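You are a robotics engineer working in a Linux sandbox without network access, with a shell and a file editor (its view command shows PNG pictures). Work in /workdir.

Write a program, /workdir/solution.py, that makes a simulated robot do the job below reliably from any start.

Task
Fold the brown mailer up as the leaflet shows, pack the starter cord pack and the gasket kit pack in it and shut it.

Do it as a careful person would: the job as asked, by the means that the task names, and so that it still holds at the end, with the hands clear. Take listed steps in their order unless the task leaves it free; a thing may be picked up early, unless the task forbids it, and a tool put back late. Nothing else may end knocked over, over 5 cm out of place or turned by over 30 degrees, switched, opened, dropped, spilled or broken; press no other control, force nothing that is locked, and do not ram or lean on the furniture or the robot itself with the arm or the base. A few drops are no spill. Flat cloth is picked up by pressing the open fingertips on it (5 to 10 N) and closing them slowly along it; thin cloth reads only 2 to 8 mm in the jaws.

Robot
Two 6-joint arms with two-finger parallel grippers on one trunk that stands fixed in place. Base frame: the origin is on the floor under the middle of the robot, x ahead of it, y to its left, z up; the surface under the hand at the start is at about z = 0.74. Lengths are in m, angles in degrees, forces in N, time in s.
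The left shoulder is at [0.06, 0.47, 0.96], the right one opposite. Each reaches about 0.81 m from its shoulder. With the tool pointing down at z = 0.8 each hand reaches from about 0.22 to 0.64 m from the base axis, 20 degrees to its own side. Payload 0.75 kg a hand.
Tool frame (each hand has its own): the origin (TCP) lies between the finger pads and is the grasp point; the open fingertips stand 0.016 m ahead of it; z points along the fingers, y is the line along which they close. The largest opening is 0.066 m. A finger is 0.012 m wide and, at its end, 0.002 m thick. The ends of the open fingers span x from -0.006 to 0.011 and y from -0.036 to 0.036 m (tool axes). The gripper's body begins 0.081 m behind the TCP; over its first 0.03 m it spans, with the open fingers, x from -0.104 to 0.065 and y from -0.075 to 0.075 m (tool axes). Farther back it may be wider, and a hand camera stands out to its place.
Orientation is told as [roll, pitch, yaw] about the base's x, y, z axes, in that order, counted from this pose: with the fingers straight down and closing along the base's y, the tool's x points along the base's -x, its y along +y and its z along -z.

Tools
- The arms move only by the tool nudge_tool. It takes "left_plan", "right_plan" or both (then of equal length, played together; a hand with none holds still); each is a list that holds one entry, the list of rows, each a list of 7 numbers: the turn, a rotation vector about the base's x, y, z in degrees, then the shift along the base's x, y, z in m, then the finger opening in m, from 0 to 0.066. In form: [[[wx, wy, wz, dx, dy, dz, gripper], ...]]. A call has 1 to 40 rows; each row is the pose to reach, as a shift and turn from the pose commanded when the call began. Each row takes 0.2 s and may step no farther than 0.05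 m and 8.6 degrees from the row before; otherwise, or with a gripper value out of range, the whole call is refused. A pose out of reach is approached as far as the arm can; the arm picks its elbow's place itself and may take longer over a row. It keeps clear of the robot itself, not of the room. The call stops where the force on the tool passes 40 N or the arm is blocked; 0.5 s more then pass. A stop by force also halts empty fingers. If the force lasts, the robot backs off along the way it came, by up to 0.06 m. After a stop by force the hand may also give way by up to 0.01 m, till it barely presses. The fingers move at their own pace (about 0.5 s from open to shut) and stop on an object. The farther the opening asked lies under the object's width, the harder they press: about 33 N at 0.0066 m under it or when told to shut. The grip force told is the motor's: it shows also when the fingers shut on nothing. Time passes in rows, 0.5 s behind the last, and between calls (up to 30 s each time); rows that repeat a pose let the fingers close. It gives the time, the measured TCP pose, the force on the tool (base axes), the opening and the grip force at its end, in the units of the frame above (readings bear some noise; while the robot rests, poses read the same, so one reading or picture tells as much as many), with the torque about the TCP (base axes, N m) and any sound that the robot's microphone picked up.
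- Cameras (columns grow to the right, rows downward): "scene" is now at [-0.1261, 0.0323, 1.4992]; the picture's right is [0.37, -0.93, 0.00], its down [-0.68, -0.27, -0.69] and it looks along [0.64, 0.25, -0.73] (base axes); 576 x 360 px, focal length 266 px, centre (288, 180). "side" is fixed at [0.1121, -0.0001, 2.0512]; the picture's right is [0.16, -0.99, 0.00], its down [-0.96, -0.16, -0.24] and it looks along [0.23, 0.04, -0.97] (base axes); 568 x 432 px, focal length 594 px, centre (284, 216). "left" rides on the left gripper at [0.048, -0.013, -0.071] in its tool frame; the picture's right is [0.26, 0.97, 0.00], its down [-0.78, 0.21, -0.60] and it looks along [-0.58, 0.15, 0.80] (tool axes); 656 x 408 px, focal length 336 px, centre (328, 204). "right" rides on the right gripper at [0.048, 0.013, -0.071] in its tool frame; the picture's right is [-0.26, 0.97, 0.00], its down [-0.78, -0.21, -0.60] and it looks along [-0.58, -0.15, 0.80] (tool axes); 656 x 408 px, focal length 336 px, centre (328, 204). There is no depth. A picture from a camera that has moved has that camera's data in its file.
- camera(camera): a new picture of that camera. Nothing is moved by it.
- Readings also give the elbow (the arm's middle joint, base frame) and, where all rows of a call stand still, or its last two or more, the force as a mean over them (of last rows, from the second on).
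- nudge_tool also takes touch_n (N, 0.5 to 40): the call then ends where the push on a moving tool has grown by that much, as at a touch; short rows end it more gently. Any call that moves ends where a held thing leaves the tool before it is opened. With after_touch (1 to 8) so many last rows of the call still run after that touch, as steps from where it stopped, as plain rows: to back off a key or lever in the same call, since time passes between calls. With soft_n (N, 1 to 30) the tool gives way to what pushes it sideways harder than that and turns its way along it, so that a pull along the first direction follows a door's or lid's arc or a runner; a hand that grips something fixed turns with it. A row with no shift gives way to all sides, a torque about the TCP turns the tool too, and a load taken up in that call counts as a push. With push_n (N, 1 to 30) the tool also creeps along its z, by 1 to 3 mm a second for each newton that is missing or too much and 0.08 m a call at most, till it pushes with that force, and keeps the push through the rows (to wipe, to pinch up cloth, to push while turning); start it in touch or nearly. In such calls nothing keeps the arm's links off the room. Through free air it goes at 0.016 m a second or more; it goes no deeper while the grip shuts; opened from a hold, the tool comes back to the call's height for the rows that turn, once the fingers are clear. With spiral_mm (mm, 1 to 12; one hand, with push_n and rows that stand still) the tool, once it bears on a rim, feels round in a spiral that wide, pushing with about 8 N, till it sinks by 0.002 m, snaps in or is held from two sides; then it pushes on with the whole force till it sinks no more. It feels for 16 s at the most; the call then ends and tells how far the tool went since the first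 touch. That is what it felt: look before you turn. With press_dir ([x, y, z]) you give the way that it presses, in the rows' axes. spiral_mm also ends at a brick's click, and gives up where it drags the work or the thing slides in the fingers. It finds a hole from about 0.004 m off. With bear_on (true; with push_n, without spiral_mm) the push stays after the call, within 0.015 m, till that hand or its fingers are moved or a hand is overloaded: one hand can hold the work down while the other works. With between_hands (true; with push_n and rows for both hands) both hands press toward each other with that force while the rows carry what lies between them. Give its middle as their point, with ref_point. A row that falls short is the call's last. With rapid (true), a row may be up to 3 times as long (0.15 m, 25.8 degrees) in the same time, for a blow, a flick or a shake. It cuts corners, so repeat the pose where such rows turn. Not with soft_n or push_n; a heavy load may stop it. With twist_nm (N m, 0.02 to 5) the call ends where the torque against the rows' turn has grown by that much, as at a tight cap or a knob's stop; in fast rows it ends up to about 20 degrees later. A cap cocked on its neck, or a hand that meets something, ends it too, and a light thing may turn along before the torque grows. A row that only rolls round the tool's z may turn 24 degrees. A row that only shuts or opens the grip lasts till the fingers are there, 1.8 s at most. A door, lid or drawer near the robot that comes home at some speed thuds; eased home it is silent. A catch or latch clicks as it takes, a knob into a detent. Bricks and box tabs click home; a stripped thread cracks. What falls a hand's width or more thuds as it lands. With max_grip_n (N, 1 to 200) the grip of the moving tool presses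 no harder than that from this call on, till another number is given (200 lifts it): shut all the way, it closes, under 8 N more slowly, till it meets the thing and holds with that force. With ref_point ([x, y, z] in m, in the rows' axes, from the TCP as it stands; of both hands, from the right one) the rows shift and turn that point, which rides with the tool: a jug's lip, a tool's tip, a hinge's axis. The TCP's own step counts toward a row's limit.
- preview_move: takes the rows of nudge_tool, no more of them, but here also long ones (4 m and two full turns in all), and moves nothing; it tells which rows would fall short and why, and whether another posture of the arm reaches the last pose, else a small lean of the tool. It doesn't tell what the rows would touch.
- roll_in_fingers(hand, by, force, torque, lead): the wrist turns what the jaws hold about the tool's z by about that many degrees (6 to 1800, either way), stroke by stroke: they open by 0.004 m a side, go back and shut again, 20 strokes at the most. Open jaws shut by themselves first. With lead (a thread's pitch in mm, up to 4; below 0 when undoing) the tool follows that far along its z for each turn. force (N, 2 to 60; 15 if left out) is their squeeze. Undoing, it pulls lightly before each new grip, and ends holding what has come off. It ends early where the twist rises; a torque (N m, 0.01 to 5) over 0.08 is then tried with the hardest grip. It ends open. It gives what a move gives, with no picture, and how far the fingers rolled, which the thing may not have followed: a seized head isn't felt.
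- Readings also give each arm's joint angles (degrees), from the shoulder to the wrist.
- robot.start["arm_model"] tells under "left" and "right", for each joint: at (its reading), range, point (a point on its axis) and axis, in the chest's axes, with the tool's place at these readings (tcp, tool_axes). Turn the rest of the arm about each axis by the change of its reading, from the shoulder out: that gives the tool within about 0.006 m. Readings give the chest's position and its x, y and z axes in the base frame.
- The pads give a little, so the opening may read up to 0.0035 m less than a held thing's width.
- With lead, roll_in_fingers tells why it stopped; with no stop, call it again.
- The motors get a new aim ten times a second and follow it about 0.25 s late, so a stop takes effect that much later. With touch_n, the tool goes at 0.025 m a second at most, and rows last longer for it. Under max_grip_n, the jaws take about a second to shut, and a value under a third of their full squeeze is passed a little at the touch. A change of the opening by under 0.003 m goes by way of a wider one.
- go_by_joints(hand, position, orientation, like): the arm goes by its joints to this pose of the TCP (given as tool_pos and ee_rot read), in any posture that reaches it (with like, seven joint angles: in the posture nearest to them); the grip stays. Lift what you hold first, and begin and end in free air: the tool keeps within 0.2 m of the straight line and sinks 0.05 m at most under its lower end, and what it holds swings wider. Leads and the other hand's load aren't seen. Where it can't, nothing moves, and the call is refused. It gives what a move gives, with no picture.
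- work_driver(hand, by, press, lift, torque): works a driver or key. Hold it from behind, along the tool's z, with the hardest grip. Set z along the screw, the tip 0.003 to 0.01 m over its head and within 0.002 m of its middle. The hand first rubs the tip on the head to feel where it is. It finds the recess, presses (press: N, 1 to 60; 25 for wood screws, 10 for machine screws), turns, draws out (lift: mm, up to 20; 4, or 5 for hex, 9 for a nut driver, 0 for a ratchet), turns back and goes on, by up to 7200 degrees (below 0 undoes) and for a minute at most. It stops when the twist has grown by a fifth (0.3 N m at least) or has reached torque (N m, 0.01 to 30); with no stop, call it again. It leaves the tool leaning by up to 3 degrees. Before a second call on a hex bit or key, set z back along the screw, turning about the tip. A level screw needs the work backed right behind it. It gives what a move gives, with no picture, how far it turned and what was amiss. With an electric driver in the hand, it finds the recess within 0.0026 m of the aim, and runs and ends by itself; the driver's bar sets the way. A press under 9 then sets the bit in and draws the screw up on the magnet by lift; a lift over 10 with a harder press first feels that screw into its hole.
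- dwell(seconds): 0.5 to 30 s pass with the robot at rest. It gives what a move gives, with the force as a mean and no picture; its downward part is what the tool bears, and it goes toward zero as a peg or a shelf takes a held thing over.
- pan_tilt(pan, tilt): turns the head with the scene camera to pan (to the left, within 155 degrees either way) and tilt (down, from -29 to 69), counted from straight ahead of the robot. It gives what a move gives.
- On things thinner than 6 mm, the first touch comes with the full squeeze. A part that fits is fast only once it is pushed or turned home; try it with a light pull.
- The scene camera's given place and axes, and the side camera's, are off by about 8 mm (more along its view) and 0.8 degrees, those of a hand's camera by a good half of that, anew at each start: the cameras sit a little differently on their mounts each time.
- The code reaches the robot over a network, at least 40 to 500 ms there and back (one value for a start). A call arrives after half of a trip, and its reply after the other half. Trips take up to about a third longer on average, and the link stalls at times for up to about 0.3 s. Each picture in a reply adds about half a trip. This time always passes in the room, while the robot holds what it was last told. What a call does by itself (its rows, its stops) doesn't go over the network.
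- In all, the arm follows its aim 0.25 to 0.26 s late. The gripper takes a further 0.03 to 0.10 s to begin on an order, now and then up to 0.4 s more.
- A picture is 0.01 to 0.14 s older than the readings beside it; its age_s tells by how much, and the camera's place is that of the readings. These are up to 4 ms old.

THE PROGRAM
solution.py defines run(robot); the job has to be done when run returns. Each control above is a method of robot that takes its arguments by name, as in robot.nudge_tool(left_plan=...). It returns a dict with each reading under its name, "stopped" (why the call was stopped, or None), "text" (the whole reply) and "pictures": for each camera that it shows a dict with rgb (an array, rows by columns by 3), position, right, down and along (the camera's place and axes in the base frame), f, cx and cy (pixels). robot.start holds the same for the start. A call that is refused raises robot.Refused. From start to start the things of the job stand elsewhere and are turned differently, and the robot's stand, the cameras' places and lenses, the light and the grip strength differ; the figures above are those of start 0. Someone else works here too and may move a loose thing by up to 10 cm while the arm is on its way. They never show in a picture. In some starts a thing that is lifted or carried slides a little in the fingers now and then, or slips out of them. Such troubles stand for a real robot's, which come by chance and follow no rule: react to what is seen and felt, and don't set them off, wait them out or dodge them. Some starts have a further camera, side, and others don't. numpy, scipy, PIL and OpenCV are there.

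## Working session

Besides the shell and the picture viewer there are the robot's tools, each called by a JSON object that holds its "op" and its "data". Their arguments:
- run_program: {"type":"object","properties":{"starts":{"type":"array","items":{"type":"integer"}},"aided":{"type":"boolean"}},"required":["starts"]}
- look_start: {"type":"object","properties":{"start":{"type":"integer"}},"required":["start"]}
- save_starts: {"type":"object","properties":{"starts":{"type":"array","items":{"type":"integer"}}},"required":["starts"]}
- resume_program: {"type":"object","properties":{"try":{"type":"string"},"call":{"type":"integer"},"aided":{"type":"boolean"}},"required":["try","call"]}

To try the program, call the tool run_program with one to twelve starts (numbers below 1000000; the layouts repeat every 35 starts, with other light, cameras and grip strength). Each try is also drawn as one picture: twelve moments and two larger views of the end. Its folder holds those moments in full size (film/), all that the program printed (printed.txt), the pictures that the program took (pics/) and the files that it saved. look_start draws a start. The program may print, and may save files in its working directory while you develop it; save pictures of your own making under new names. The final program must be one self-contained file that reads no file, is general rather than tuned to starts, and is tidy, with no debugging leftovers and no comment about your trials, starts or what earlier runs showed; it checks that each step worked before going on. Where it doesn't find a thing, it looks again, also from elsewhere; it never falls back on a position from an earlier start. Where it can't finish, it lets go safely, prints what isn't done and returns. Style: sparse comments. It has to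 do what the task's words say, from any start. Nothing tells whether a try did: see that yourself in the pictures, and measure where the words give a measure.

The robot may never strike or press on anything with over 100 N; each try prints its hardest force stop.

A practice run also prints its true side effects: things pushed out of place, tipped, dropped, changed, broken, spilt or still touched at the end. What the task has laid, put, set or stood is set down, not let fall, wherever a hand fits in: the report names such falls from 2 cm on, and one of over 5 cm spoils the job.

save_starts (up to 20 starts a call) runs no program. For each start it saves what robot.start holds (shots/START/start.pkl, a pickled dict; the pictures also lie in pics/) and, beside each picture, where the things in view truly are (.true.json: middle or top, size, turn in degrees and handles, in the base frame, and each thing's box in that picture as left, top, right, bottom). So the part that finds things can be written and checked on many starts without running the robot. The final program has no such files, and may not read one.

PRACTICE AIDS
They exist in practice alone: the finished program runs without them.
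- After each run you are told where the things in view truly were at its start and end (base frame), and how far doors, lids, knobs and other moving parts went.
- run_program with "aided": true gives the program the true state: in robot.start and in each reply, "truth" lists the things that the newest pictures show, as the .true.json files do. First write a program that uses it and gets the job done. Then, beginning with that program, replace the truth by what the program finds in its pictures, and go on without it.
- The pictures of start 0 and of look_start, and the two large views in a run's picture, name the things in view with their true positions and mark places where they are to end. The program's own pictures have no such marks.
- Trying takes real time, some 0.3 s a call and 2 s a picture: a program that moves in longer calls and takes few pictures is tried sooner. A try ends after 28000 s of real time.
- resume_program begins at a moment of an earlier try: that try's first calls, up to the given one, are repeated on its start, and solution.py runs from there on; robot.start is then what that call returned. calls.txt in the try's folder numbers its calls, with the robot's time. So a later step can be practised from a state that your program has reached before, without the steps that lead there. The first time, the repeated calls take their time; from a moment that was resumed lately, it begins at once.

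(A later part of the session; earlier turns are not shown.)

```bash
cd /workdir/dev; cat arm.py plan.py main.py dev.py
```

```text
HANDS = ("left", "right")
OPEN = 0.066
STICK = np.array([0.15, 1.02, 0.48, 0.17, 0.24, 0.21])
SPRING = np.array([130, 265, 227, 35, 37, 10.4])
LIMITS = np.array([(-170, 170), (-100, 68), (20, 175), (-170, 170), (-104, 122), (-172, 172)])


class Failed(Exception):
    pass


def between(A, B, t):
    turn = Rot.from_matrix(B[:3, :3] @ A[:3, :3].T).as_rotvec()
    return pose(A[:3, 3] + t * (B[:3, 3] - A[:3, 3]), Rot.from_rotvec(t * turn).as_matrix() @ A[:3, :3])


def apart(A, B):
    return np.linalg.norm(B[:3, 3] - A[:3, 3]), np.degrees(Rot.from_matrix(B[:3, :3] @ A[:3, :3].T).magnitude())


def shift(T, d):
    return pose(T[:3, 3] + d, T[:3, :3])


def tool(z, y):
    z = unit(z)
    y = unit(np.asarray(y, float) - np.dot(y, z) * z)
    return np.column_stack([np.cross(y, z), y, z])


def sag(q):
    """Degrees by which gravity bends the shoulder and the elbow beyond their command."""
    up, fore = np.sin(np.radians([q[1] + KINK, q[1] + q[2]]))
    return np.array([0, 0.38 + 0.95 * up + 0.35 * fore, 0.33 * fore, -0.15, 0, 0])


class Arm:
    """One arm: its calibration, and the command that the robot holds for it."""

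    def __init__(self, name):
        self.name, self.sign = name, SIGN[name]
        self.errors = np.zeros(12)
        self.mount = MOUNT[name]
        self.grip, self.gap, self.flip = OPEN, OPEN, False
        self.cmd = self.aim = self.q = None
        self.unsure = False

    def stand(self, errors=None):
        e, c = self.errors if errors is None else errors, shoulder(self.name)
        R = Rot.from_rotvec(e[6:9]).as_matrix()
        return pose(c - R @ c + e[9:12], R)

    def true(self, q, errors=None):
        e = self.errors if errors is None else errors
        return self.stand(e) @ fk(self.name, q + e[:6])[0]

    def joints_for(self, T, flip=None):
        q = ik(self.name, inv(self.stand()) @ T, self.flip if flip is None else flip)
        if q is None:
            raise Failed(f"the {self.name} hand can't reach {np.round(T[:3, 3], 2)}")
        return q - self.errors[:6]

    def reaches(self, T, flip=None):
        try:
            q = self.joints_for(T, flip)
        except Failed:
            return False
        return bool(np.all((q > LIMITS[:, 0]) & (q < LIMITS[:, 1])))

    def pressing(self, T, force):
        """The aim with which the tool, held up at T, pushes with this force."""
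        q = self.joints_for(T)
        return self.true(q + np.degrees(jacobian(self.name, q)[:3].T @ force / SPRING))

    @property
    def at(self):
        return self.true(self.q)


class Rig:
    """The robot, moved and seen in true poses."""

    def __init__(self, robot):
        self.robot, self.arms = robot, {h: Arm(h) for h in HANDS}
        self.clicks, self.white, self.scene = 0, {}, None
        self.note(robot.start)
        for h, a in self.arms.items():
            a.cmd, a.aim = self.told(h), a.at

    def told(self, h):
        return pose(self.r[h + "_tool_pos"], from_rpy(self.r[h + "_ee_rot"]))

    def note(self, reply):
        self.r = reply
        self.clicks += reply["text"].partition("heard:")[2].count("click")
        for h, a in self.arms.items():
            read = np.delete(reply[h + "_joint angles"], 2)
            a.flip, a.gap = bool(read[4] < 0), reply[h + "_finger_gap"]
            q = ik(h, self.told(h), a.flip)
            a.q = q if q is not None and np.abs(q - read).max() < 0.7 else read
        return reply

    def look(self, *cameras):
        self.wait(0.5)
        views = [View(self.robot.camera(camera=c)["pictures"][c], self.white.get(c)) for c in cameras]
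        for camera, view in zip(cameras, views):
            self.white[camera], view.camera = view.white, camera
            view.postures = {h: (a.q, a.gap) for h, a in self.arms.items()}
        return [self.locate(view) for view in views]

    def locate(self, view):
        """Gives the view its camera's pose, and blanks out the robot in it."""
        if view.camera in HANDS:
            view.pose = self.arms[view.camera].true(view.postures[view.camera][0]) @ self.arms[view.camera].mount
        elif self.scene is not None:
            view.pose = self.scene
        view.home, view.hidden[:] = view.pose, 0
        for h, (q, gap) in view.postures.items():
            for s in (1, -1):
                view.paint(view.hidden, apply(self.arms[h].true(q), (FINGER_HULL + [0, gap / 2, 0]) * [1, s, 1]))
            centres, radii = spheres(self.arms[h], q, gap, jaws=False)
            Y = apply(inv(view.pose), centres[0])
            for y, uv, r in zip(Y, view.project(Y), radii):
                if h != view.camera and y[2] > 2 * r and np.abs(uv).max() < 2000:
                    cv2.circle(view.hidden, tuple(map(int, uv)), int(1.15 * view.f * r * np.linalg.norm(y) / y[2] ** 2), 1, -1)
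        if view.camera not in HANDS:
            view.paint(view.hidden, np.array([(x, y, PLATE[1]) for x in (0.05, PLATE[0]) for y in (-0.7, 0.7)]))
        view.hidden = cv2.dilate(view.hidden, np.ones((7, 7) if view.camera in HANDS else (3, 3), np.uint8))
        return view

    def head(self, pan, tilt):
        self.note(self.robot.pan_tilt(pan=pan, tilt=tilt))
        self.scene = None

    def wait(self, seconds):
        self.note(self.robot.dwell(seconds=seconds))

    def command(self, h, C, flip=None):
        like = np.insert(ik(h, C, self.arms[h].flip if flip is None else flip), 2, 0.0)
        try:
            self.note(self.robot.go_by_joints(hand=h, position=C[:3, 3].tolist(), orientation=to_rpy(C[:3, :3]).tolist(), like=like.tolist()))
        except self.robot.Refused:
            return False
        self.arms[h].cmd, self.arms[h].unsure = C, False
        return True

    def jump(self, h, q, splits=2):
        """Goes to a posture by the joints, in halves where the whole way is refused."""
        if self.command(h, fk(h, q - sag(q))[0], q[4] < 0):
            self.arms[h].aim = self.arms[h].true(q)
        elif splits:
            self.jump(h, (self.arms[h].q + q) / 2, splits - 1)
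            self.jump(h, q, splits - 1)
        else:
            raise Failed(f"the {h} arm found no way")

    def commands(self, h, poses):
        """The poses to command so that the true tool follows the given ones in spite of friction and sag."""
        a, out = self.arms[h], []
        last, way = a.q, np.zeros(6)
        for T in poses:
            q = a.joints_for(T)
            way = np.clip(way + (q - last) / 0.06, -1, 1)
            last = q
            out.append(fk(h, q + way * STICK - sag(q))[0])
        return out

    def move(self, step=0.03, turn=7.0, hold=0, grip=None, by_joints=False, **options):
        """Takes the true tools through the poses given as left= and right=, with one opening for each or for all."""
        ways = {h: options.pop(h) for h in HANDS if h in options}
        ways = {h: [w] if isinstance(w, np.ndarray) else list(w) for h, w in ways.items()}
        for h in ways:
            if self.arms[h].unsure:
                self.command(h, self.arms[h].cmd)
        count = len(next(iter(ways.values())))
        poses, gaps = {h: [self.arms[h].aim] for h in ways}, {h: [self.arms[h].grip] for h in ways}
        for k in range(count):
            ends = {h: (poses[h][-1], w[k]) for h, w in ways.items()}
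            n = max(max(d / step, t / turn) for d, t in (apart(*e) for e in ends.values()))
            if by_joints:
                n = max(n, *(np.abs(self.arms[h].joints_for(A) - self.arms[h].joints_for(B)).max() / turn for h, (A, B) in ends.items()))
            n = max(1, int(np.ceil(n - 1e-6)))
            for h, (A, B) in ends.items():
                a, parts = self.arms[h], (np.arange(n) + 1) / n
                if by_joints:
                    qa, qb = a.joints_for(A), a.joints_for(B)
                    poses[h] += [a.true(qa + (qb - qa) * t) for t in parts]
                else:
                    poses[h] += [between(A, B, t) for t in parts]
                g = (grip or {}).get(h, a.grip)
                gaps[h] += [g] * n if np.isscalar(g) else list(gaps[h][-1] + (g[k] - gaps[h][-1]) * parts)
        for g in gaps.values():
            for i in range(1, len(g) - 1):
                if min(abs(g[i] - g[i - 1]), abs(g[-1] - g[i]) or 1) < 0.0033:
                    g[i] = g[i - 1]
        poses, gaps = ({h: p[1:] + p[-1:] * hold for h, p in d.items()} for d in (poses, gaps))
        wanted = {h: [self.arms[h].cmd] + self.commands(h, p) for h, p in poses.items()}
        rows = []
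        for i in range(len(next(iter(poses.values())))):
            n = int(max(max(d / 0.049, t / 8.4) for d, t in (apart(c[i], c[i + 1]) for c in wanted.values()))) + 1
            rows += [{h: (between(c[i], c[i + 1], (k + 1) / n), poses[h][i], gaps[h][i]) for h, c in wanted.items()} for k in range(n)]
        for i in range(0, len(rows), 40):
            if stopped := self.send(rows[i:i + 40], options):
                return stopped

    def send(self, rows, options):
        plans = {}
        for h in rows[0]:
            C = self.arms[h].cmd
            plans[h + "_plan"] = [[[*np.degrees(Rot.from_matrix(T[:3, :3] @ C[:3, :3].T).as_rotvec()).tolist(),
                                    *(T[:3, 3] - C[:3, 3]).tolist(), float(np.clip(g, 0, OPEN))] for T, _, g in (r[h] for r in rows)]]
        reply = self.note(self.robot.nudge_tool(**plans, **options))
        stopped = reply["stopped"] or next((line for line in reply["text"].splitlines() if "out of reach" in line), None)
        for h, a in self.arms.items():
            if h in rows[0]:
                a.cmd, a.aim, a.grip = (fk(h, a.q - sag(a.q))[0], a.at, rows[-1][h][2]) if stopped else rows[-1][h]
        if stopped:
            for h, a in self.arms.items():
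                a.unsure = not self.command(h, a.cmd)
        return stopped


def calibrate(arms, sights, blank):
    """Fits each arm's joint offsets and stand, and the blank's place, to sights of (hand, joints, M, information)."""
    spread = np.r_[3, 2, 3, 8, 3, 5, [0.006] * 3, [0.005] * 3]
    slack = np.diag([0.0012] * 3 + [0.0004] * 3) ** 2
    roots = [np.linalg.cholesky(np.linalg.inv(np.linalg.inv(info + 1e-3 * np.eye(6)) + slack)).T for _, _, _, info in sights]

    def misses(x):
        B = flat(*x[24:])
        return [L @ untwist(M @ inv(B) @ arms[h].true(q, x[12 * HANDS.index(h):][:12]) @ arms[h].mount) for (h, q, M, _), L in zip(sights, roots)]

    def cost(x):
        return np.concatenate([m / (1 + m @ m / 40) ** 0.25 for m in misses(x)] + [x[:24] / np.tile(spread, 2), (x[24:] - blank) / [0.05, 0.05, 10]])

    x = least_squares(cost, np.r_[arms["left"].errors, arms["right"].errors, blank], x_scale=np.r_[spread, spread, 0.01, 0.01, 2]).x
    for i, h in enumerate(HANDS):
        arms[h].errors = x[12 * i:12 * i + 12]
    return x[24:], np.array([np.linalg.norm(m) for m in misses(x)])
from scipy.sparse.csgraph import dijkstra

REST = np.array([24, -7, 103, 12, 80, -72.0])
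BODY = np.array([(x, y, -90, 22) for x in (-9, 9) for y in range(-60, 61, 20)] + [(-82, 0, -105, 29), (-50, 0, -115, 24), (44, 0, -82, 26)]
                + [(0, 0, z, 35) for z in (-130, -165, -200, -230)]) / 1000
JAW = np.array([(3, 1, 11, 5), (3, 3, 2, 8), (3, 6, -12, 13), (3, 11, -32, 20), (3, 13, -54, 26)]) / 1000


def spheres(arm, Q, gap, jaws=True):
    """Centres (postures x spheres x 3) and radii of the spheres that cover a hand and its forearm."""
    s, Q = -arm.sign, np.atleast_2d(Q) + arm.errors[:6]
    fore = Rot.from_euler("ZY", np.column_stack([s * Q[:, 0], Q[:, 1] + Q[:, 2]]), degrees=True)
    R = (fore * Rot.from_euler("ZYZ", Q[:, 3:] * [s, 1, s], degrees=True)).as_matrix()
    elbow = shoulder(arm.name) + Rot.from_euler("ZY", Q[:, :2] * [s, 1], degrees=True).apply([0.06, 0, 0.3])
    line = elbow[:, None] + np.linspace(0, FORE, 8)[:, None] * fore.apply([0, 0, 1])[:, None]
    jaw = JAW + [0, gap / 2, 0, 0]
    hand = np.vstack([BODY, jaw, jaw * [1, -1, 1, 1]]) if jaws else BODY
    centres = line[:, -1:] + np.einsum("nij,kj->nki", R, hand[:, :3] + [0, 0, HAND])
    return apply(arm.stand(), np.hstack([centres, line])), np.r_[hand[:, 3], [0.035] * 8]


class Room:
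    """What a flying hand must keep clear of: the furniture, the mailer, the packs and the other arm."""

    def __init__(self, frames, balls):
        self.frames, self.balls = {k: inv(F) for k, F in frames.items()}, balls

    def clearance(self, C, r):
        x, z = C[..., 0], C[..., 2]
        d = [z - TABLE, np.hypot(np.maximum(x - PLATE[0], 0), np.maximum(z - PLATE[1], 0)), 0.63 + 0.15 * (z - TABLE) - x]
        d.append((np.linalg.norm(C[..., None, :] - self.balls[:, :3], axis=-1) - self.balls[:, 3]).min(-1))
        for k, M in self.frames.items():
            Y = apply(M, C)
            d.append(np.hypot(np.maximum(SLABS[k].outside(Y), 0), Y[..., 2]) - THICK / 2)
        return (np.min(d, 0) - r).min(-1)

    def route(self, arm, goal, gap, load=None):
        """Postures on a short way to the goal posture, with room to spare."""

        def free(Q):
            C, r = spheres(arm, Q, gap)
            if load:
                C, r = np.hstack([C, (C[:, len(BODY), None] + C[:, len(BODY) + len(JAW), None]) / 2]), np.r_[r, load]
            return self.clearance(C, r)

        ends = [arm.joints_for(arm.aim), goal]
        tight = free(ends)

        def cost(a, b):
            Q = np.linspace(a, b, int(np.abs((b - a) * [1, 1, 1, 0.6, 0.6, 0.3]).max() / 1.5) + 2)
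            need = np.min([t - 0.001 + 0.0012 * np.abs(Q - e).max(1) for t, e in zip(tight, ends)] + [np.full(len(Q), 0.022)], 0)
            return 5 + np.abs(b - a).max() + 4e4 * np.maximum(need - free(Q), 0).max()

        if cost(*ends) < 5.1 + np.abs(ends[0] - ends[1]).max():
            return [goal]
        nodes = ends + [np.r_[REST[:5], q[5]] for q in ends] + [np.r_[REST[:3] + [-5, -10, 10], q[3:]] for q in ends]
        for q in ends:
            T = arm.true(q)
            for back, up, out in ((0.05, 0, 0), (0, 0.05, 0), (0.1, 0, 0), (0, 0.11, 0), (0, 0.04, 0.08), (0, 0.1, 0.12), (0.05, 0.05, 0.16)):
                via = shift(T, -back * T[:3, 2] + [0, out * arm.sign, up])
                if arm.reaches(via, q[4] < 0):
                    nodes.append(arm.joints_for(via, q[4] < 0))
        costs = np.array([[cost(a, b) if i < k else 0 for k, b in enumerate(nodes)] for i, a in enumerate(nodes)])
        before = dijkstra(costs, directed=False, indices=1, return_predecessors=True)[1]
        way = [before[0]]
        while way[-1] != 1:
            way.append(before[way[-1]])
        return [nodes[i] for i in way]


class Packer(Job):
    """The job's steps, each tried till the pictures show it done."""

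    m = 1

    def until(self, done, action, *creases, ready=None, tries=4, needed=True):
        """Repeats an action, looking at the given creases after each try, till it has had its effect."""
        for _ in range(tries):
            if done():
                return
            if ready:
                ready()
            try:
                action()
                mishap = False
            except Failed as trouble:
                print("Trying again:", trouble)
                self.withdraw()
                mishap = True
            self.review(*creases, thorough=mishap)
            for s in self.packs if self.angles["lid"] < 20 else ():
                self.spot(s)
        if needed and not done():
            raise Failed("several tries had no effect")

    def withdraw(self):
        """Sets down what is carried, and takes the working hands off the mailer."""
        if self.carried and self.arms[self.carried].gap > 0.04:
            with suppress(Failed):
                self.put_back(self.carried)
        self.carried = None
        for s, arm in self.arms.items():
            if s not in self.holding and np.abs(arm.q - REST).max() > 4:
                with suppress(Failed):
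                    self.rig.move(**{arm.name: arm.aim}, grip={arm.name: min(OPEN, arm.gap + 0.025)}, hold=2, max_grip_n=200)
                    self.rig.move(**{arm.name: back_off(arm.aim, 0.05)})

    def find_packs(self):
        for s in NAME:
            self.search(s)

    def clear_table(self):
        reach = max(apply(F, SLABS[k].corners)[:, 1].max() for k, F in placed(self.B, self.angles).items())
        x, y, _ = place(self.packs[1])
        self.until(lambda: self.packs[1][1, 3] > 0.37, lambda: self.park(1, np.clip(x, 0.33, 0.48), max(0.4, reach + 0.075)))
        y = min(-0.295, self.packs[-1][1, 3])
        self.until(lambda: self.packs[-1][1, 3] < (-0.285 if self.packs[-1][0, 3] > 0.51 else -0.36), lambda: self.park(-1, 0.525, y))

    def raise_wall(self, e):
        if e < 0:
            self.m = 1 if place(self.B)[2] > 0 else -1
        m = self.m
        aslant = np.array([0.335, 0.02 * m, 35 * m])

        def ready():
            self.clear_table()
            if e < 0:
                self.until(lambda: self.near(aslant, 0.015, 6) or self.angles["front"] > 15, lambda: self.drag(aslant))
            else:
                self.until(lambda: self.near(aslant, 0.035, 14) or self.angles["back"] > 15, lambda: self.slide(-m, aslant + [0.005, 0, 0]))

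        goal = aslant + [0.005, 0, 0] if e < 0 else np.array([0.4, -0.01 * m, 9 * m])
        self.until(lambda: self.angles[WALL[e]] > 75, lambda: self.wall(e, e * m, goal), WALL[e], ear_of(e, e * m), ready=ready, tries=7)

    def centre(self):
        self.until(lambda: self.near(HOME, 0.018, 5), lambda: self.slide(-1 if self.B[1, 3] < -0.03 or self.B[1, 3] < 0.03 and self.m > 0 else 1, HOME))

    def make_room(self):
        self.clear_table()
        self.centre()

    def ears(self):
        for s in (-1, 1):
            for e in (1, -1):
                self.until(lambda: self.angles[ear_of(e, s)] > 78, lambda: self.ear(e, s), ear_of(e, s), WALL[e], ready=self.make_room)

    def square(self):
        for e in (-1, 1):
            self.until(lambda: self.angles[WALL[e]] > 84, lambda: self.straighten(e, 1), WALL[e], ready=self.make_room, tries=2, needed=False)

    def roll(self, s):
        def rolled():
            return self.flap(s)[0] > 82 and self.flap(s).sum() > 250

        clicks = self.rig.clicks + 2
        self.until(lambda: rolled() and self.rig.clicks >= clicks, lambda: self.side(s, clicks), FLAP[s][0], ready=self.make_room, tries=6, needed=False)
        if not rolled():
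            raise Failed("the side doesn't stay in")
        if self.rig.clicks < clicks:
            print(f"The {NAME[s]} side stays in, but its tabs weren't heard to click.")

    def packed(self, s):
        """Whether the pack lies in its half of the mailer, clear of where the wings and the tuck flap go."""
        x, y, _ = apply(inv(self.B) @ self.packs[s], SLABS[s].corners).T
        return -0.049 < x.min() and x.max() < 0.062 and -0.006 < (s * y).min() and (s * y).max() < 0.078

    def put_in(self, s):
        def ready():
            self.centre()
            self.search(s)

        self.until(lambda: self.packed(s) and self.spot(s), lambda: self.pack(s), ready=ready, tries=5)

    def crease(self):
        self.until(lambda: self.angles["tuck"] > 45, self.crease_tuck, "tuck", ready=self.centre)

    def close(self):
        def closed():
            return self.angles["lid"] > 87 and min(self.angles["wingL"], self.angles["wingR"]) > 70

        self.until(closed, self.shut, "lid", "wingL", "wingR", ready=lambda: self.angles["lid"] > 20 or self.centre(), tries=5)

    def steps(self):
        return [("find the mailer", self.survey), ("find the packs", self.find_packs),
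                ("raise the front wall", lambda: self.raise_wall(-1)), ("raise the back wall", lambda: self.raise_wall(1)),
                ("fold the ears in", self.ears), ("square the walls", self.square),
                ("roll the left side", lambda: self.roll(1)), ("roll the right side", lambda: self.roll(-1)),
                ("pack the starter cord", lambda: self.put_in(1)), ("pack the gasket kit", lambda: self.put_in(-1)),
                ("crease the tuck flap", self.crease), ("shut the lid", self.close)]


def run(robot):
    packer = Packer(Rig(robot))
    steps = packer.steps()
    try:
        while steps:
            steps[0][1]()
            steps.pop(0)
        print("The mailer is folded, packed and shut.")
    except (Failed, robot.Refused) as trouble:
        print(f"Stopped: {trouble}. Not done: {', '.join(name for name, _ in steps)}.")
        with suppress(Failed, robot.Refused):
            packer.withdraw()
            packer.rest(1, -1)

import sys, builtins, pickle, glob, traceback
_out = open('out.txt', 'w')
def print(*a, **k):
    builtins.print(*a, **k, file=_out, flush=True)
np.set_printoptions(suppress=True,linewidth=200)
SHORT = {'front wall':'front','back wall':'back','lid':'lid','tuck flap':'tuck'}
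for _s,_S in (('left','L'),('right','R')):
    SHORT.update({_s+' front ear':'fear'+_S,_s+' back ear':'bear'+_S,_s+' outer wall':'outer'+_S,_s+' wall top':'top'+_S,_s+' inner wall':'inner'+_S,_s+' lid wing':'wing'+_S})
class Proxy:
    def __init__(p,robot):
        p.robot,p.start,p.Refused,p.log,p.job=robot,robot.start,robot.Refused,[],None
        p.T=dict(A={},B=None,packs={},C=np.eye(4),step=0,tilt=0,fresh={}); p.tag=None; p.take(robot.start)
    def take(p,r):
        for t in r.get('truth') or []:
            n=t['name']
            if 'now' in t: k=SHORT.get(n[13:],n); p.T['A'][k]=t['now']; p.T['fresh'][k]=len(p.log)
            if n=='brown mailer': p.T['B']=flat(*t['centre'][:2],t['yaw']+90); p.T['tilt']=t['tilt']
            for s,m in ((1,'starter cord pack'),(-1,'gasket kit pack')):
                if n==m: p.T['packs'][s]=flat(*t['centre'][:2],t['yaw'],t['centre'][2]); p.T['fresh'][s]=t['tilt']
    def snap(p):
        j=p.job
        if j and p.log: p.log[-1]['state']=pickle.dumps(({k:v for k,v in j.__dict__.items() if k not in('rig','arms','views')},{h:a.__dict__ for h,a in j.rig.arms.items()},{k:v for k,v in j.rig.__dict__.items() if k not in('robot','arms','r','look')},p.T))
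    def __getattr__(p,name):
        def call(**kw):
            p.snap()
            try: r=getattr(p.robot,name)(**kw)
            except p.Refused as e: print(f'#{len(p.log)} REFUSED',name,str(e)[:100]); raise
            p.log.append(dict({**(p.job.rig.r if name=='camera' else {}),**r},cam=kw.get('camera'),tag=p.tag)); p.take(r)
            if name!='camera': p.log[-1].pop('pictures',0)
            if r.get('stopped') or 'out of reach' in r['text']: print(f'#{len(p.log)} STOP',(r['stopped'] or 'out of reach')[:110])
            return r
        return call
    def save(p):
        p.snap(); P=[(i,{**e['pictures'][e['cam']],'rgb':cv2.imencode('.png',np.asarray(e['pictures'][e['cam']]['rgb'],np.uint8))[1]}) for i,e in enumerate(p.log) if e.get('cam') and 'pictures' in e]
        for k in range(0,len(P),60): pickle.dump(dict(P[k:k+60]),open(f'pics{k//60}.pkl','wb'))
        pickle.dump([{k:v for k,v in e.items() if k!='pictures'} for e in p.log],open('lite.pkl','wb'))
def fest(a):
    J=jacobian(a.name,a.q)[:3]; return np.linalg.solve(J@np.diag(1/SPRING)@J.T,a.aim[:3,3]-a.at[:3,3])
_f=lambda v,n=0:'('+','.join(f'%.{n}f'%x for x in v)+')'
def _st(j,s,tag='',f=0):
    p=j.rig.robot; T=p.T; a=j.arms[s]; r=j.rig.r
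    tip=apply(inv(j.B),j.tip(s,f))*1000+[0,0,1.5]; last=p.__dict__.setdefault('last',{})
    ch=' '.join(f'{k}={v:.0f}' for k,v in sorted(T['A'].items()) if abs(v-last.get(k,0))>1.5); last.update({k:v for k,v in T['A'].items() if abs(v-last.get(k,0))>1.5})
    box='' if T['B'] is None else 'box'+_f(place(inv(j.B)@T['C']@T['B'])*[1e3,1e3,1])+(f" t{T['tilt']}" if T['tilt'] else '')
    print(f'#{len(p.log)}',tag,a.name[0],'tip',_f(tip),'push',_f(j.B[:3,:3].T@fest(a)),'F%.0f'%np.linalg.norm(r[a.name+'_ft_force']),'g%.0f'%(a.gap*1000),box,ch,'click'*r['text'].partition('heard:')[2].count('click'))
Bench.st=_st
_follow,_observe,_spot=follow,Bench.observe,Bench.spot
def follow(*a,**k):
    globals()['_fit']=f=_follow(*a,**k); return f
def _obs(j,*doubt,**k):
    p=j.rig.robot; T=p.T; fr=sys._getframe(1); tag=p.tag=fr.f_code.co_name+':'+fr.f_back.f_code.co_name; T['doubt']=doubt; T['thorough']=k.get('thorough'); old=dict(j.angles); look=j.rig.look; n0=len(p.log)
    def looked(*c):
        V=look(*c); del j.rig.look; p.snap(); p.log[-1]['before']=p.log[-1]['state']; p.log[-1]['ncam']=len(c); p.tag=None; return V
    j.rig.look=looked; globals()['_fit']=None
    try: _observe(j,*doubt,**k)
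    finally:
        f=_fit or Fit([],j.B,j.angles).rated(); err=''; j.rig.__dict__.pop('look',0)
        if T['B'] is not None:
            e=place(inv(T['C']@T['B'])@f.B)*[1e3,1e3,1]
            if np.hypot(*e[:2])>2.5 or abs(e[2])>1.3: err=' ERR'+_f(e,1)
            err+=''.join(f' ERR:{h}={v:.0f}' for h,v in T['A'].items() if h in f.angles and T['fresh'][h]>n0 and abs(v-f.angles[h])>(8 if h[:3] in('top','inn','fea','bea') else 4))
        print(f'#{len(p.log)} OBS',tag,_f(place(f.B)*[1e3,1e3,1]),f'{f.share:.2f}',' '.join(f'{h}={v:.0f}' for h,v in f.angles.items() if abs(v-old[h])>2.5 or h in doubt or h[:3] in('top','inn') and 'outer'+h[-1] in doubt),*f.suspects,err)
def _sp(j,s,**k):
    old=j.packs.get(s); ok=_spot(j,s,**k); T=j.rig.robot.T; P=j.packs.get(s)
    err=ok and s in T['packs'] and np.linalg.norm((T['C']@T['packs'][s]-P)[:2,3])>.009
    if err or not ok and sys._getframe(1).f_code.co_name!='until' or ok and(old is None or apart(old,P)[0]>.01): print('   pack',s,ok and _f(place(P)*[1e3,1e3,1]),'ERR'+_f(place(T['C']@T['packs'][s])*[1e3,1e3,1]) if err else '')
    return ok
Bench.observe,Bench.spot=_obs,_sp
def devrun(robot,first=None,last=99,extra=None):
    p=Proxy(robot); j=p.job=Packer(Rig(p))
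    if robot.start['time']>0:
        n,k=open('/workdir/dev/resume.txt').read().split()[:2]
        p.log=pickle.load(open(f'/workdir/runs/{n}/lite.pkl','rb'))[:int(k)]
        J,A,R,p.T=pickle.loads(p.log[-1]['state']); j.__dict__.update(J); j.rig.__dict__.update(R); p.take(robot.start)
        for h in HANDS: j.rig.arms[h].__dict__.update(A[h],q=j.rig.arms[h].q)
        print('resumed',n,k,robot.start['time'],p.log[-1]['time'])
        for h,a in j.rig.arms.items(): j.rig.command(h,a.cmd)
    try:
        if extra: extra(j)
        for i,(name,step) in enumerate(j.steps()):
            if (p.T['step'] if first is None else first)<=i<=last:
                p.T['step']=i; print(f'== #{len(p.log)} {i} {name} t={j.rig.r["time"]:.0f}'); step()
                if i==0 and p.T['B'] is not None: p.T['C']=j.B@inv(p.T['B'])
        else: print('DONE',j.rig.r['time'])
    except Exception:
        print('FAILED',' < '.join(f'{f.name}:{f.lineno}' for f in traceback.extract_tb(sys.exc_info()[2])[::-1][:6]),repr(sys.exc_info()[1]))
    finally: p.save()
```

```bash
cd /workdir/dev; sed -n 1,330p job.py
```

```text
from contextlib import suppress
from functools import partial

NAME = {1: "left", -1: "right"}
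SIDE = {1: "L", -1: "R"}
FLAP = {s: tuple(k + SIDE[s] for k in ("outer", "top", "inner")) for s in SIDE}
WALL = {1: "back", -1: "front"}
HOME = np.array([0.395, 0.0, 0.0])
# heading, tilt and roll of the hand, the camera's distance and the wrist's branch, for the calibration pictures
SIGHTS = [(-25, 20, -40, 0.26, 0), (0, 25, 80, 0.27, 0), (105, 30, 110, 0.3, 0), (55, 10, -30, 0.24, 0), (-5, 70, -130, 0.3, 0),
          (75, 50, -160, 0.3, 1), (-35, 55, -90, 0.26, 1), (-20, 70, -170, 0.3, 1)]
LOOKOUTS = REST + np.array([[0] * 6, [-18, 0, 0, 0, 0, 0], [0, -14, 4, 0, 12, 0]])
GRASP = pose([0, 0, 0], rot("y", 10) @ DOWN) @ pose([-0.003, 0, -0.0145], np.eye(3))


def cos(a):
    return np.cos(np.radians(a))


def sin(a):
    return np.sin(np.radians(a))


def leaning(way, tilt, camera):
    """Fingers tilted along this way and closing in that plane, with the hand's camera to the given side."""
    d = unit([way[0], way[1], 0])
    R = tool(d * sin(tilt) - UP * cos(tilt), -d * cos(tilt) - UP * sin(tilt))
    return R if R[:, 0] @ camera > 0 else R @ rot("z", 180)


def tip_at(p, R, gap=0.0, finger=0):
    return pose(np.asarray(p) - R @ [0.0033, finger * (gap / 2 + 0.001), 0.0156], R)


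def back_off(T, d):
    return shift(T, -d * T[:3, 2])


def ear_of(e, s):
    return WALL[e][0] + "ear" + SIDE[s]


class Bench:
    """What is known of the mailer and the packs, and the hands' moves among them."""

    def __init__(self, rig):
        self.rig, self.arms = rig, {s: rig.arms[h] for s, h in NAME.items()}
        self.B, self.angles, self.views = None, dict.fromkeys(HINGES, 0.0), []
        self.packs, self.holding, self.carried = {}, {}, None

    def point(self, x, y, z):
        return apply(self.B, np.array([x, y, z - 1.5]) / 1000)

    def way(self, x, y):
        return self.B[:3, :3] @ unit([x, y, 0])

    def on(self, panel, x, y, z=0, **angles):
        return apply(self.B @ fold({**self.angles, **angles})[panel], np.array([x, y, z]) / 1000)

    def tip(self, s, finger=0):
        return apply(self.arms[s].at, [0.0033, finger * (self.arms[s].gap / 2 + 0.001), 0.0156])

    def near(self, goal, far, turn):
        off = place(self.B) - goal
        return np.hypot(*off[:2]) < far and abs(off[2]) < turn

    def go(self, s, poses, grip=None, **options):
        if self.rig.move(**{NAME[s]: poses}, grip=None if grip is None else {NAME[s]: grip}, **options):
            raise Failed(f"the {NAME[s]} hand was stopped")

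    def both(self, poses, grip=None, **options):
        if self.rig.move(**{h: poses(s) for s, h in NAME.items()}, grip=None if grip is None else dict.fromkeys(HANDS, grip), **options):
            raise Failed("the hands were stopped")

    def fly(self, s, T, grip=None, load=None, flip=False):
        """Takes a hand through free air to a pose or a posture."""
        arm, other = self.arms[s], self.arms[-s]
        self.let_go(s)
        centres, radii = spheres(other, other.q, other.grip)
        balls = np.vstack([np.column_stack([centres[0], radii])] + [[*apply(P, [x, 0, -0.015]), 0.034] for k, P in self.packs.items() if k != self.carried for x in (-0.025, 0.025)])
        room = Room({} if self.B is None else placed(self.B, self.angles), balls)
        if T.ndim == 2 and not arm.reaches(T, flip):
            raise Failed(f"the {arm.name} hand can't reach {np.round(T[:3, 3], 2)}")
        way = room.route(arm, arm.joints_for(T, flip) if T.ndim == 2 else T, max(arm.grip, grip or 0), load)
        if min(q[4] * np.sign(arm.q[4]) for q in way + [arm.q]) < 15:
            for q in way:
                self.rig.jump(arm.name, q)
            way = way[-1:]
        self.go(s, [arm.true(q) for q in way], grip, by_joints=True, step=0.045, turn=8)

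    def observe(self, *creases, thorough=False):
        """Measures the mailer anew; the given creases may have gone anywhere."""
        scene, *views = self.rig.look("scene", *(h for s, h in NAME.items() if s not in self.holding))
        fit = follow(views + [scene] * (self.rig.scene is not None), self.B, self.angles, creases, thorough)
        if fit.share < 0.6:
            raise Failed("the mailer doesn't look as expected")
        self.B, self.angles, self.views = fit.B, fit.angles, fit.views
        if self.rig.scene is None and register(scene, placed(self.B, self.angles), 4) is not None:
            self.rig.scene = scene.pose
            self.views.append(self.rig.locate(scene))

    def spot(self, s, anywhere=False):
        """Measures a pack anew in the newest views; tells whether it was seen."""
        guess, far = (flat(0.42, 0.25 * s, 0, TABLE + 0.01), 0.32) if anywhere else (self.packs[s], 0.13)
        P = find_pack(self.views, s, guess, placed(self.B, self.angles), far)
        if P is not None:
            self.packs[s] = P
        return P is not None

    def search(self, s):
        for posture in LOOKOUTS:
            self.rest(1, -1, posture=posture)
            self.observe()
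            if s in self.packs and self.spot(s) or self.spot(s, anywhere=True):
                return
        raise Failed("a pack is nowhere in sight")

    def confirm(self):
        """Makes sure, just before a touch, that the mailer is still where it was."""
        before = place(self.B)
        self.observe()
        if not self.near(before, 0.008, 3):
            raise Failed("the mailer has been moved")

    def review(self, *creases, thorough=False):
        """Looks at the mailer with the free hands out of the way, then if need be with both, then from elsewhere."""
        for again, posture in enumerate((REST, *LOOKOUTS)):
            self.rest(*(s for s in NAME if again or s not in self.holding), posture=posture)
            try:
                return self.observe(*creases, thorough=thorough or again > 0)
            except Failed:
                continue
        raise Failed("the mailer can't be made out")

    def let_go(self, s):
        if s in self.holding:
            T = self.holding.pop(s)
            self.go(s, [shift(T, 0.006 * UP), back_off(T, 0.09)], step=0.02)

    def rest(self, *sides, posture=REST):
        for s in sides:
            if np.abs(self.arms[s].q - posture).max() > 4 or self.arms[s].grip < OPEN:
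                self.fly(s, posture)
                self.go(s, self.arms[s].aim, OPEN)

    def hold(self, s, p, R):
        """Pins the mailer to the table with the shut fingers."""
        T = tip_at(p, R)
        self.fly(s, shift(T, 0.04 * UP), 0)
        self.confirm()
        self.go(s, shift(T, 0.01 * UP), step=0.015)
        self.go(s, [T, self.arms[s].pressing(T, -14 * UP)], step=0.005, hold=1)
        self.holding[s] = T

    def eased(self, s, p, R):
        """R, rolled as far as the wrist needs with the hand's camera toward the lid."""
        roll = (self.arms[s].joints_for(tip_at(p, R))[5] - 90) % 360 - 270
        return R @ rot("z", -s * max(0, -163 - roll))

    def find_blank(self):
        """Finds the flat mailer roughly, if need be from elsewhere; gives the views."""
        guess = flat(0.36, 0.08, 0)
        for pan, posture in zip((0, 14, -14), LOOKOUTS):
            self.rest(1, -1, posture=posture)
            self.rig.head(pan, 34)
            views = self.rig.look("scene", *HANDS)
            for chosen in (views[:1], views[1:]):
                move, score = seek(chosen, "card", placed(guess, {}), guess[:3, 3], 0.24, 66, 0.016)
                if score > 0.3:
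                    self.B = move @ guess
                    return views
        raise Failed("no flat mailer in sight")

    def tour(self, s):
        """Views of the flat mailer from many postures of one arm."""
        arm, (x, y, z), views = self.arms[s], self.point(50, 0, 0), []
        for heading, tilt, roll, far, flip in SIGHTS:
            R = rot("z", s * (heading - 90)) @ rot("y", -tilt) @ DOWN @ rot("z", s * roll)
            T = pose([x, s * max(s * y + 0.04, -0.1), z] - R @ apply(arm.mount, far * unit([0, -0.25, 1])), R)
            if arm.reaches(T, flip):
                self.fly(s, T, flip=flip)
                views += self.rig.look(arm.name)
        self.rest(s)
        return views

    def calibrated(self, views):
        """Calibrates the arms and their cameras on views of the flat mailer; tells whether enough of them agree."""
        for arm in self.arms.values():
            arm.mount = find_mount(arm.name, [v for v in views if v.camera == arm.name], arm.gap)
        for swing in (12, 0):
            fits = [(v, register(self.rig.locate(v), placed(self.B, {}), swing)) for v in views]
            sights = [(v.camera, v.postures[v.camera][0], inv(v.pose) @ self.B, info) for v, info in fits if info is not None]
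            blank, misses = calibrate(self.rig.arms, sights, place(self.B))
            self.B = flat(*blank)
        for arm in self.arms.values():
            arm.aim = arm.at
        self.st(1, f"calibrated {len(sights)}/{len(views)} {np.round(np.sort(misses)[len(misses) // 2::4], 1)}")
        return all(sum(sight[0] == h and miss < 8 for sight, miss in zip(sights, misses)) >= 5 for h in HANDS)

    def survey(self):
        for _ in range(3):
            scene, *views = self.find_blank()
            first = follow([scene], self.B, self.angles).B
            views += self.tour(1) + self.tour(-1)
            moved, turned = apart(first, follow(self.rig.look("scene"), first, self.angles).B)
            self.st(1, f"moved {moved:.4f} {turned:.2f}")
            if moved < 0.005 and turned < 1.5 and self.calibrated(views):
                return
        raise Failed("too few clear views of the mailer")


class Job(Bench):
    def lift(self, s, edge, d, length, camera, force):
        """Raises a flat flap: a fingertip pushes on its edge and carries it up by friction."""
        arm, R = self.arms[s], leaning(d, 8, camera)
        f = -np.sign(R[:, 1] @ d)

        def T(p, push=0, down=0):
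            return arm.pressing(tip_at(p, R, OPEN, f), push * d - down * UP)

        edge = np.r_[edge[:2], TABLE + 0.0003]
        out = edge - 0.008 * d
        self.fly(s, T(out + 0.05 * UP), OPEN)
        self.go(s, T(out + 0.008 * UP), step=0.015)
        self.go(s, [T(out), T(out, 0, 3), T(edge, 3, 3.5), T(edge, force + 1, 4)], step=0.004)
        self.st(s, "pushed", f)
        p = self.tip(s, f)
        arc = [T(p + length * ((1 - cos(t)) * d + sin(t) * UP), force * cos(t) + 0.5 * sin(t), 5 * sin(t) - 0.5 * cos(t)) for t in range(0, 56, 4)]
        self.go(s, [T(p, force, 1)] + arc, step=0.004)
        self.st(s, "lifted", f)
        self.go(s, [shift(arm.at, 0.02 * UP - 0.015 * d), shift(arm.at, 0.03 * UP - 0.04 * d)], step=0.015)

    def drag(self, goal):
        """Slides the flat mailer to the goal under a fingertip of each hand."""
        start = place(self.B)
        end = goal + [0, 0, 5 * np.clip((goal[2] - start[2]) / 20, -1, 1)]

        def touch(s, spot, f, z):
            R = rot("z", f[2] - (start[2] + goal[2]) / 2) @ leaning([0.5, -s], 18, [-1, 0, 0])
            return tip_at(apply(flat(*f), np.array([spot[0], spot[1] * s, z - 1.5]) / 1000), R)

        def margin(s, spot):
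            poses = np.array([touch(s, spot, f, 0) for f in (start, end)])
            wrists = np.linalg.norm(poses[:, :3, 3] - HAND * poses[:, :3, 2] - shoulder(NAME[s]), axis=1)
            return min(poses[:, 0, 3].min() - 0.29, 0.54 - poses[:, 0, 3].max(), 0.58 - wrists.max(), wrists.min() - 0.25, 0)

        def T(s, f, z, force=0):
            return self.arms[s].pressing(touch(s, spots[s], f, z), -force * UP)

        choices = [(10, 85), (10, 135), (10, 200), (40, 135), (40, 205), (85, 85), (85, 125), (140, 75), (180, 110), (-30, 205)]
        spots = {s: max(choices, key=partial(margin, s)) for s in NAME}
        self.rest(1, -1)
        for s in NAME:
            self.fly(s, T(s, start, 50), 0)
        self.confirm()
        self.both(lambda s: T(s, start, 15))
        self.both(lambda s: [T(s, start, 3), T(s, start, 3, 5)], step=0.005)
        self.both(lambda s: [T(s, start + (end - start) * t, 3, 5) for t in np.linspace(0, 1, 7)[1:]], step=0.01, turn=5)
        self.both(lambda s: [T(s, end, 3), T(s, end, 60)])
        self.B = flat(*goal)

    def wall(self, e, s, goal):
        """Raises the back (e = 1) or front wall by the ear on side s, and brings the mailer to the goal on the way."""
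        wall, ear, arm = WALL[e], ear_of(e, s), self.arms[s]

        def handle(B, t, bend=None):
            R = tool([-e * sin(38), -s * cos(38), 0], [0, 0, e * s])
            bend = np.interp(t, [0, 30, 60, 90, 120, 150], [50, 38, 22, 0, -18, -27]) if bend is None else bend
            return B @ fold({wall: t, ear: bend})[ear] @ pose(np.array([96 * e, 129 * s, 0]) / 1000, R)

        def under(y, z):
            return tip_at(self.point(88 * e, y * s, z), H[:3, :3], OPEN, -e * s)

        def at(t):
            return flat(*(start + (goal - start) * np.clip((t - first - 20) / max(120 - first, 20), 0, 1)))

        first = self.angles[wall] if self.angles[wall] > 15 else 0
        if first:
            H = handle(self.B, first, max(self.angles[ear], np.interp(first, [15, 60], [35, -10])))
            self.fly(s, back_off(H, 0.06), 0.05)
            self.confirm()
            self.go(s, H, step=0.015)
        else:
            if -s not in self.holding:
                self.hold(-s, self.point(30 * e, -35 * s, 3), leaning(self.way(0.2 + 0.1 * e, s), 20 + 5 * e, self.way(-1, 0)))
                self.observe()
            if self.angles[ear] < 14:
                self.lift(s, self.point(82 * e, 141.5 * s, 0), self.way(0, -s), 0.0515, self.way(-1, 0), 7)
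                self.angles[ear] = 23
                self.observe(ear)
                if self.angles[ear] < 8:
                    raise Failed("the ear stayed flat")
            H = handle(self.B, 0)
            self.fly(s, under(170, 50), OPEN)
            self.go(s, [under(155, 7), under(132, 6), shift(H, e * s * H[:3, 1] * 0.031)], step=0.01)
        start = place(self.B)
        self.go(s, [H], [0], step=0.006, hold=3)
        self.st(s, "gripped")
        if arm.gap < 0.001:
            raise Failed("the fingers missed the ear")
        self.rest(-s)
        self.go(s, [handle(at(t), t) for t in np.arange(152, first, -8)[::-1]], step=0.01, turn=6)
        self.st(s, wall)
        self.rig.wait(10)
        self.go(s, [handle(at(180), t) for t in np.linspace(152, 108, 6)[1:]], step=0.01, turn=6)
        self.st(s, "return")
        H = handle(at(180), 108)
        self.go(s, H, 0.04, hold=2)
        self.go(s, back_off(H, 0.06))
        self.st(s, "off")
        self.B = at(180)
        self.angles.update({wall: 86, ear: 0, ear_of(e, -s): -9})

    def slide(self, s, goal):
        """Slides the mailer to the goal by its front wall."""
        grip = fold(self.angles)["front"] @ pose(np.array([-108, 35 * s, 0]) / 1000, tool([1, 0, 0], [0, 0, s]))
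        self.rest(-s)
        self.fly(s, back_off(self.B @ grip, 0.05), 0.04)
        self.confirm()
        self.go(s, self.B @ grip, step=0.015)
        self.go(s, self.B @ grip, 0, hold=3)
        self.st(s, "gripped")
        self.B = flat(*goal)
        self.go(s, self.B @ grip, step=0.012, turn=5)
        self.go(s, self.B @ grip, 0.03, hold=2)
        self.go(s, back_off(self.B @ grip, 0.05))
        self.st(s, "slid")

    def hold_inside(self, s):
        if s not in self.holding:
```

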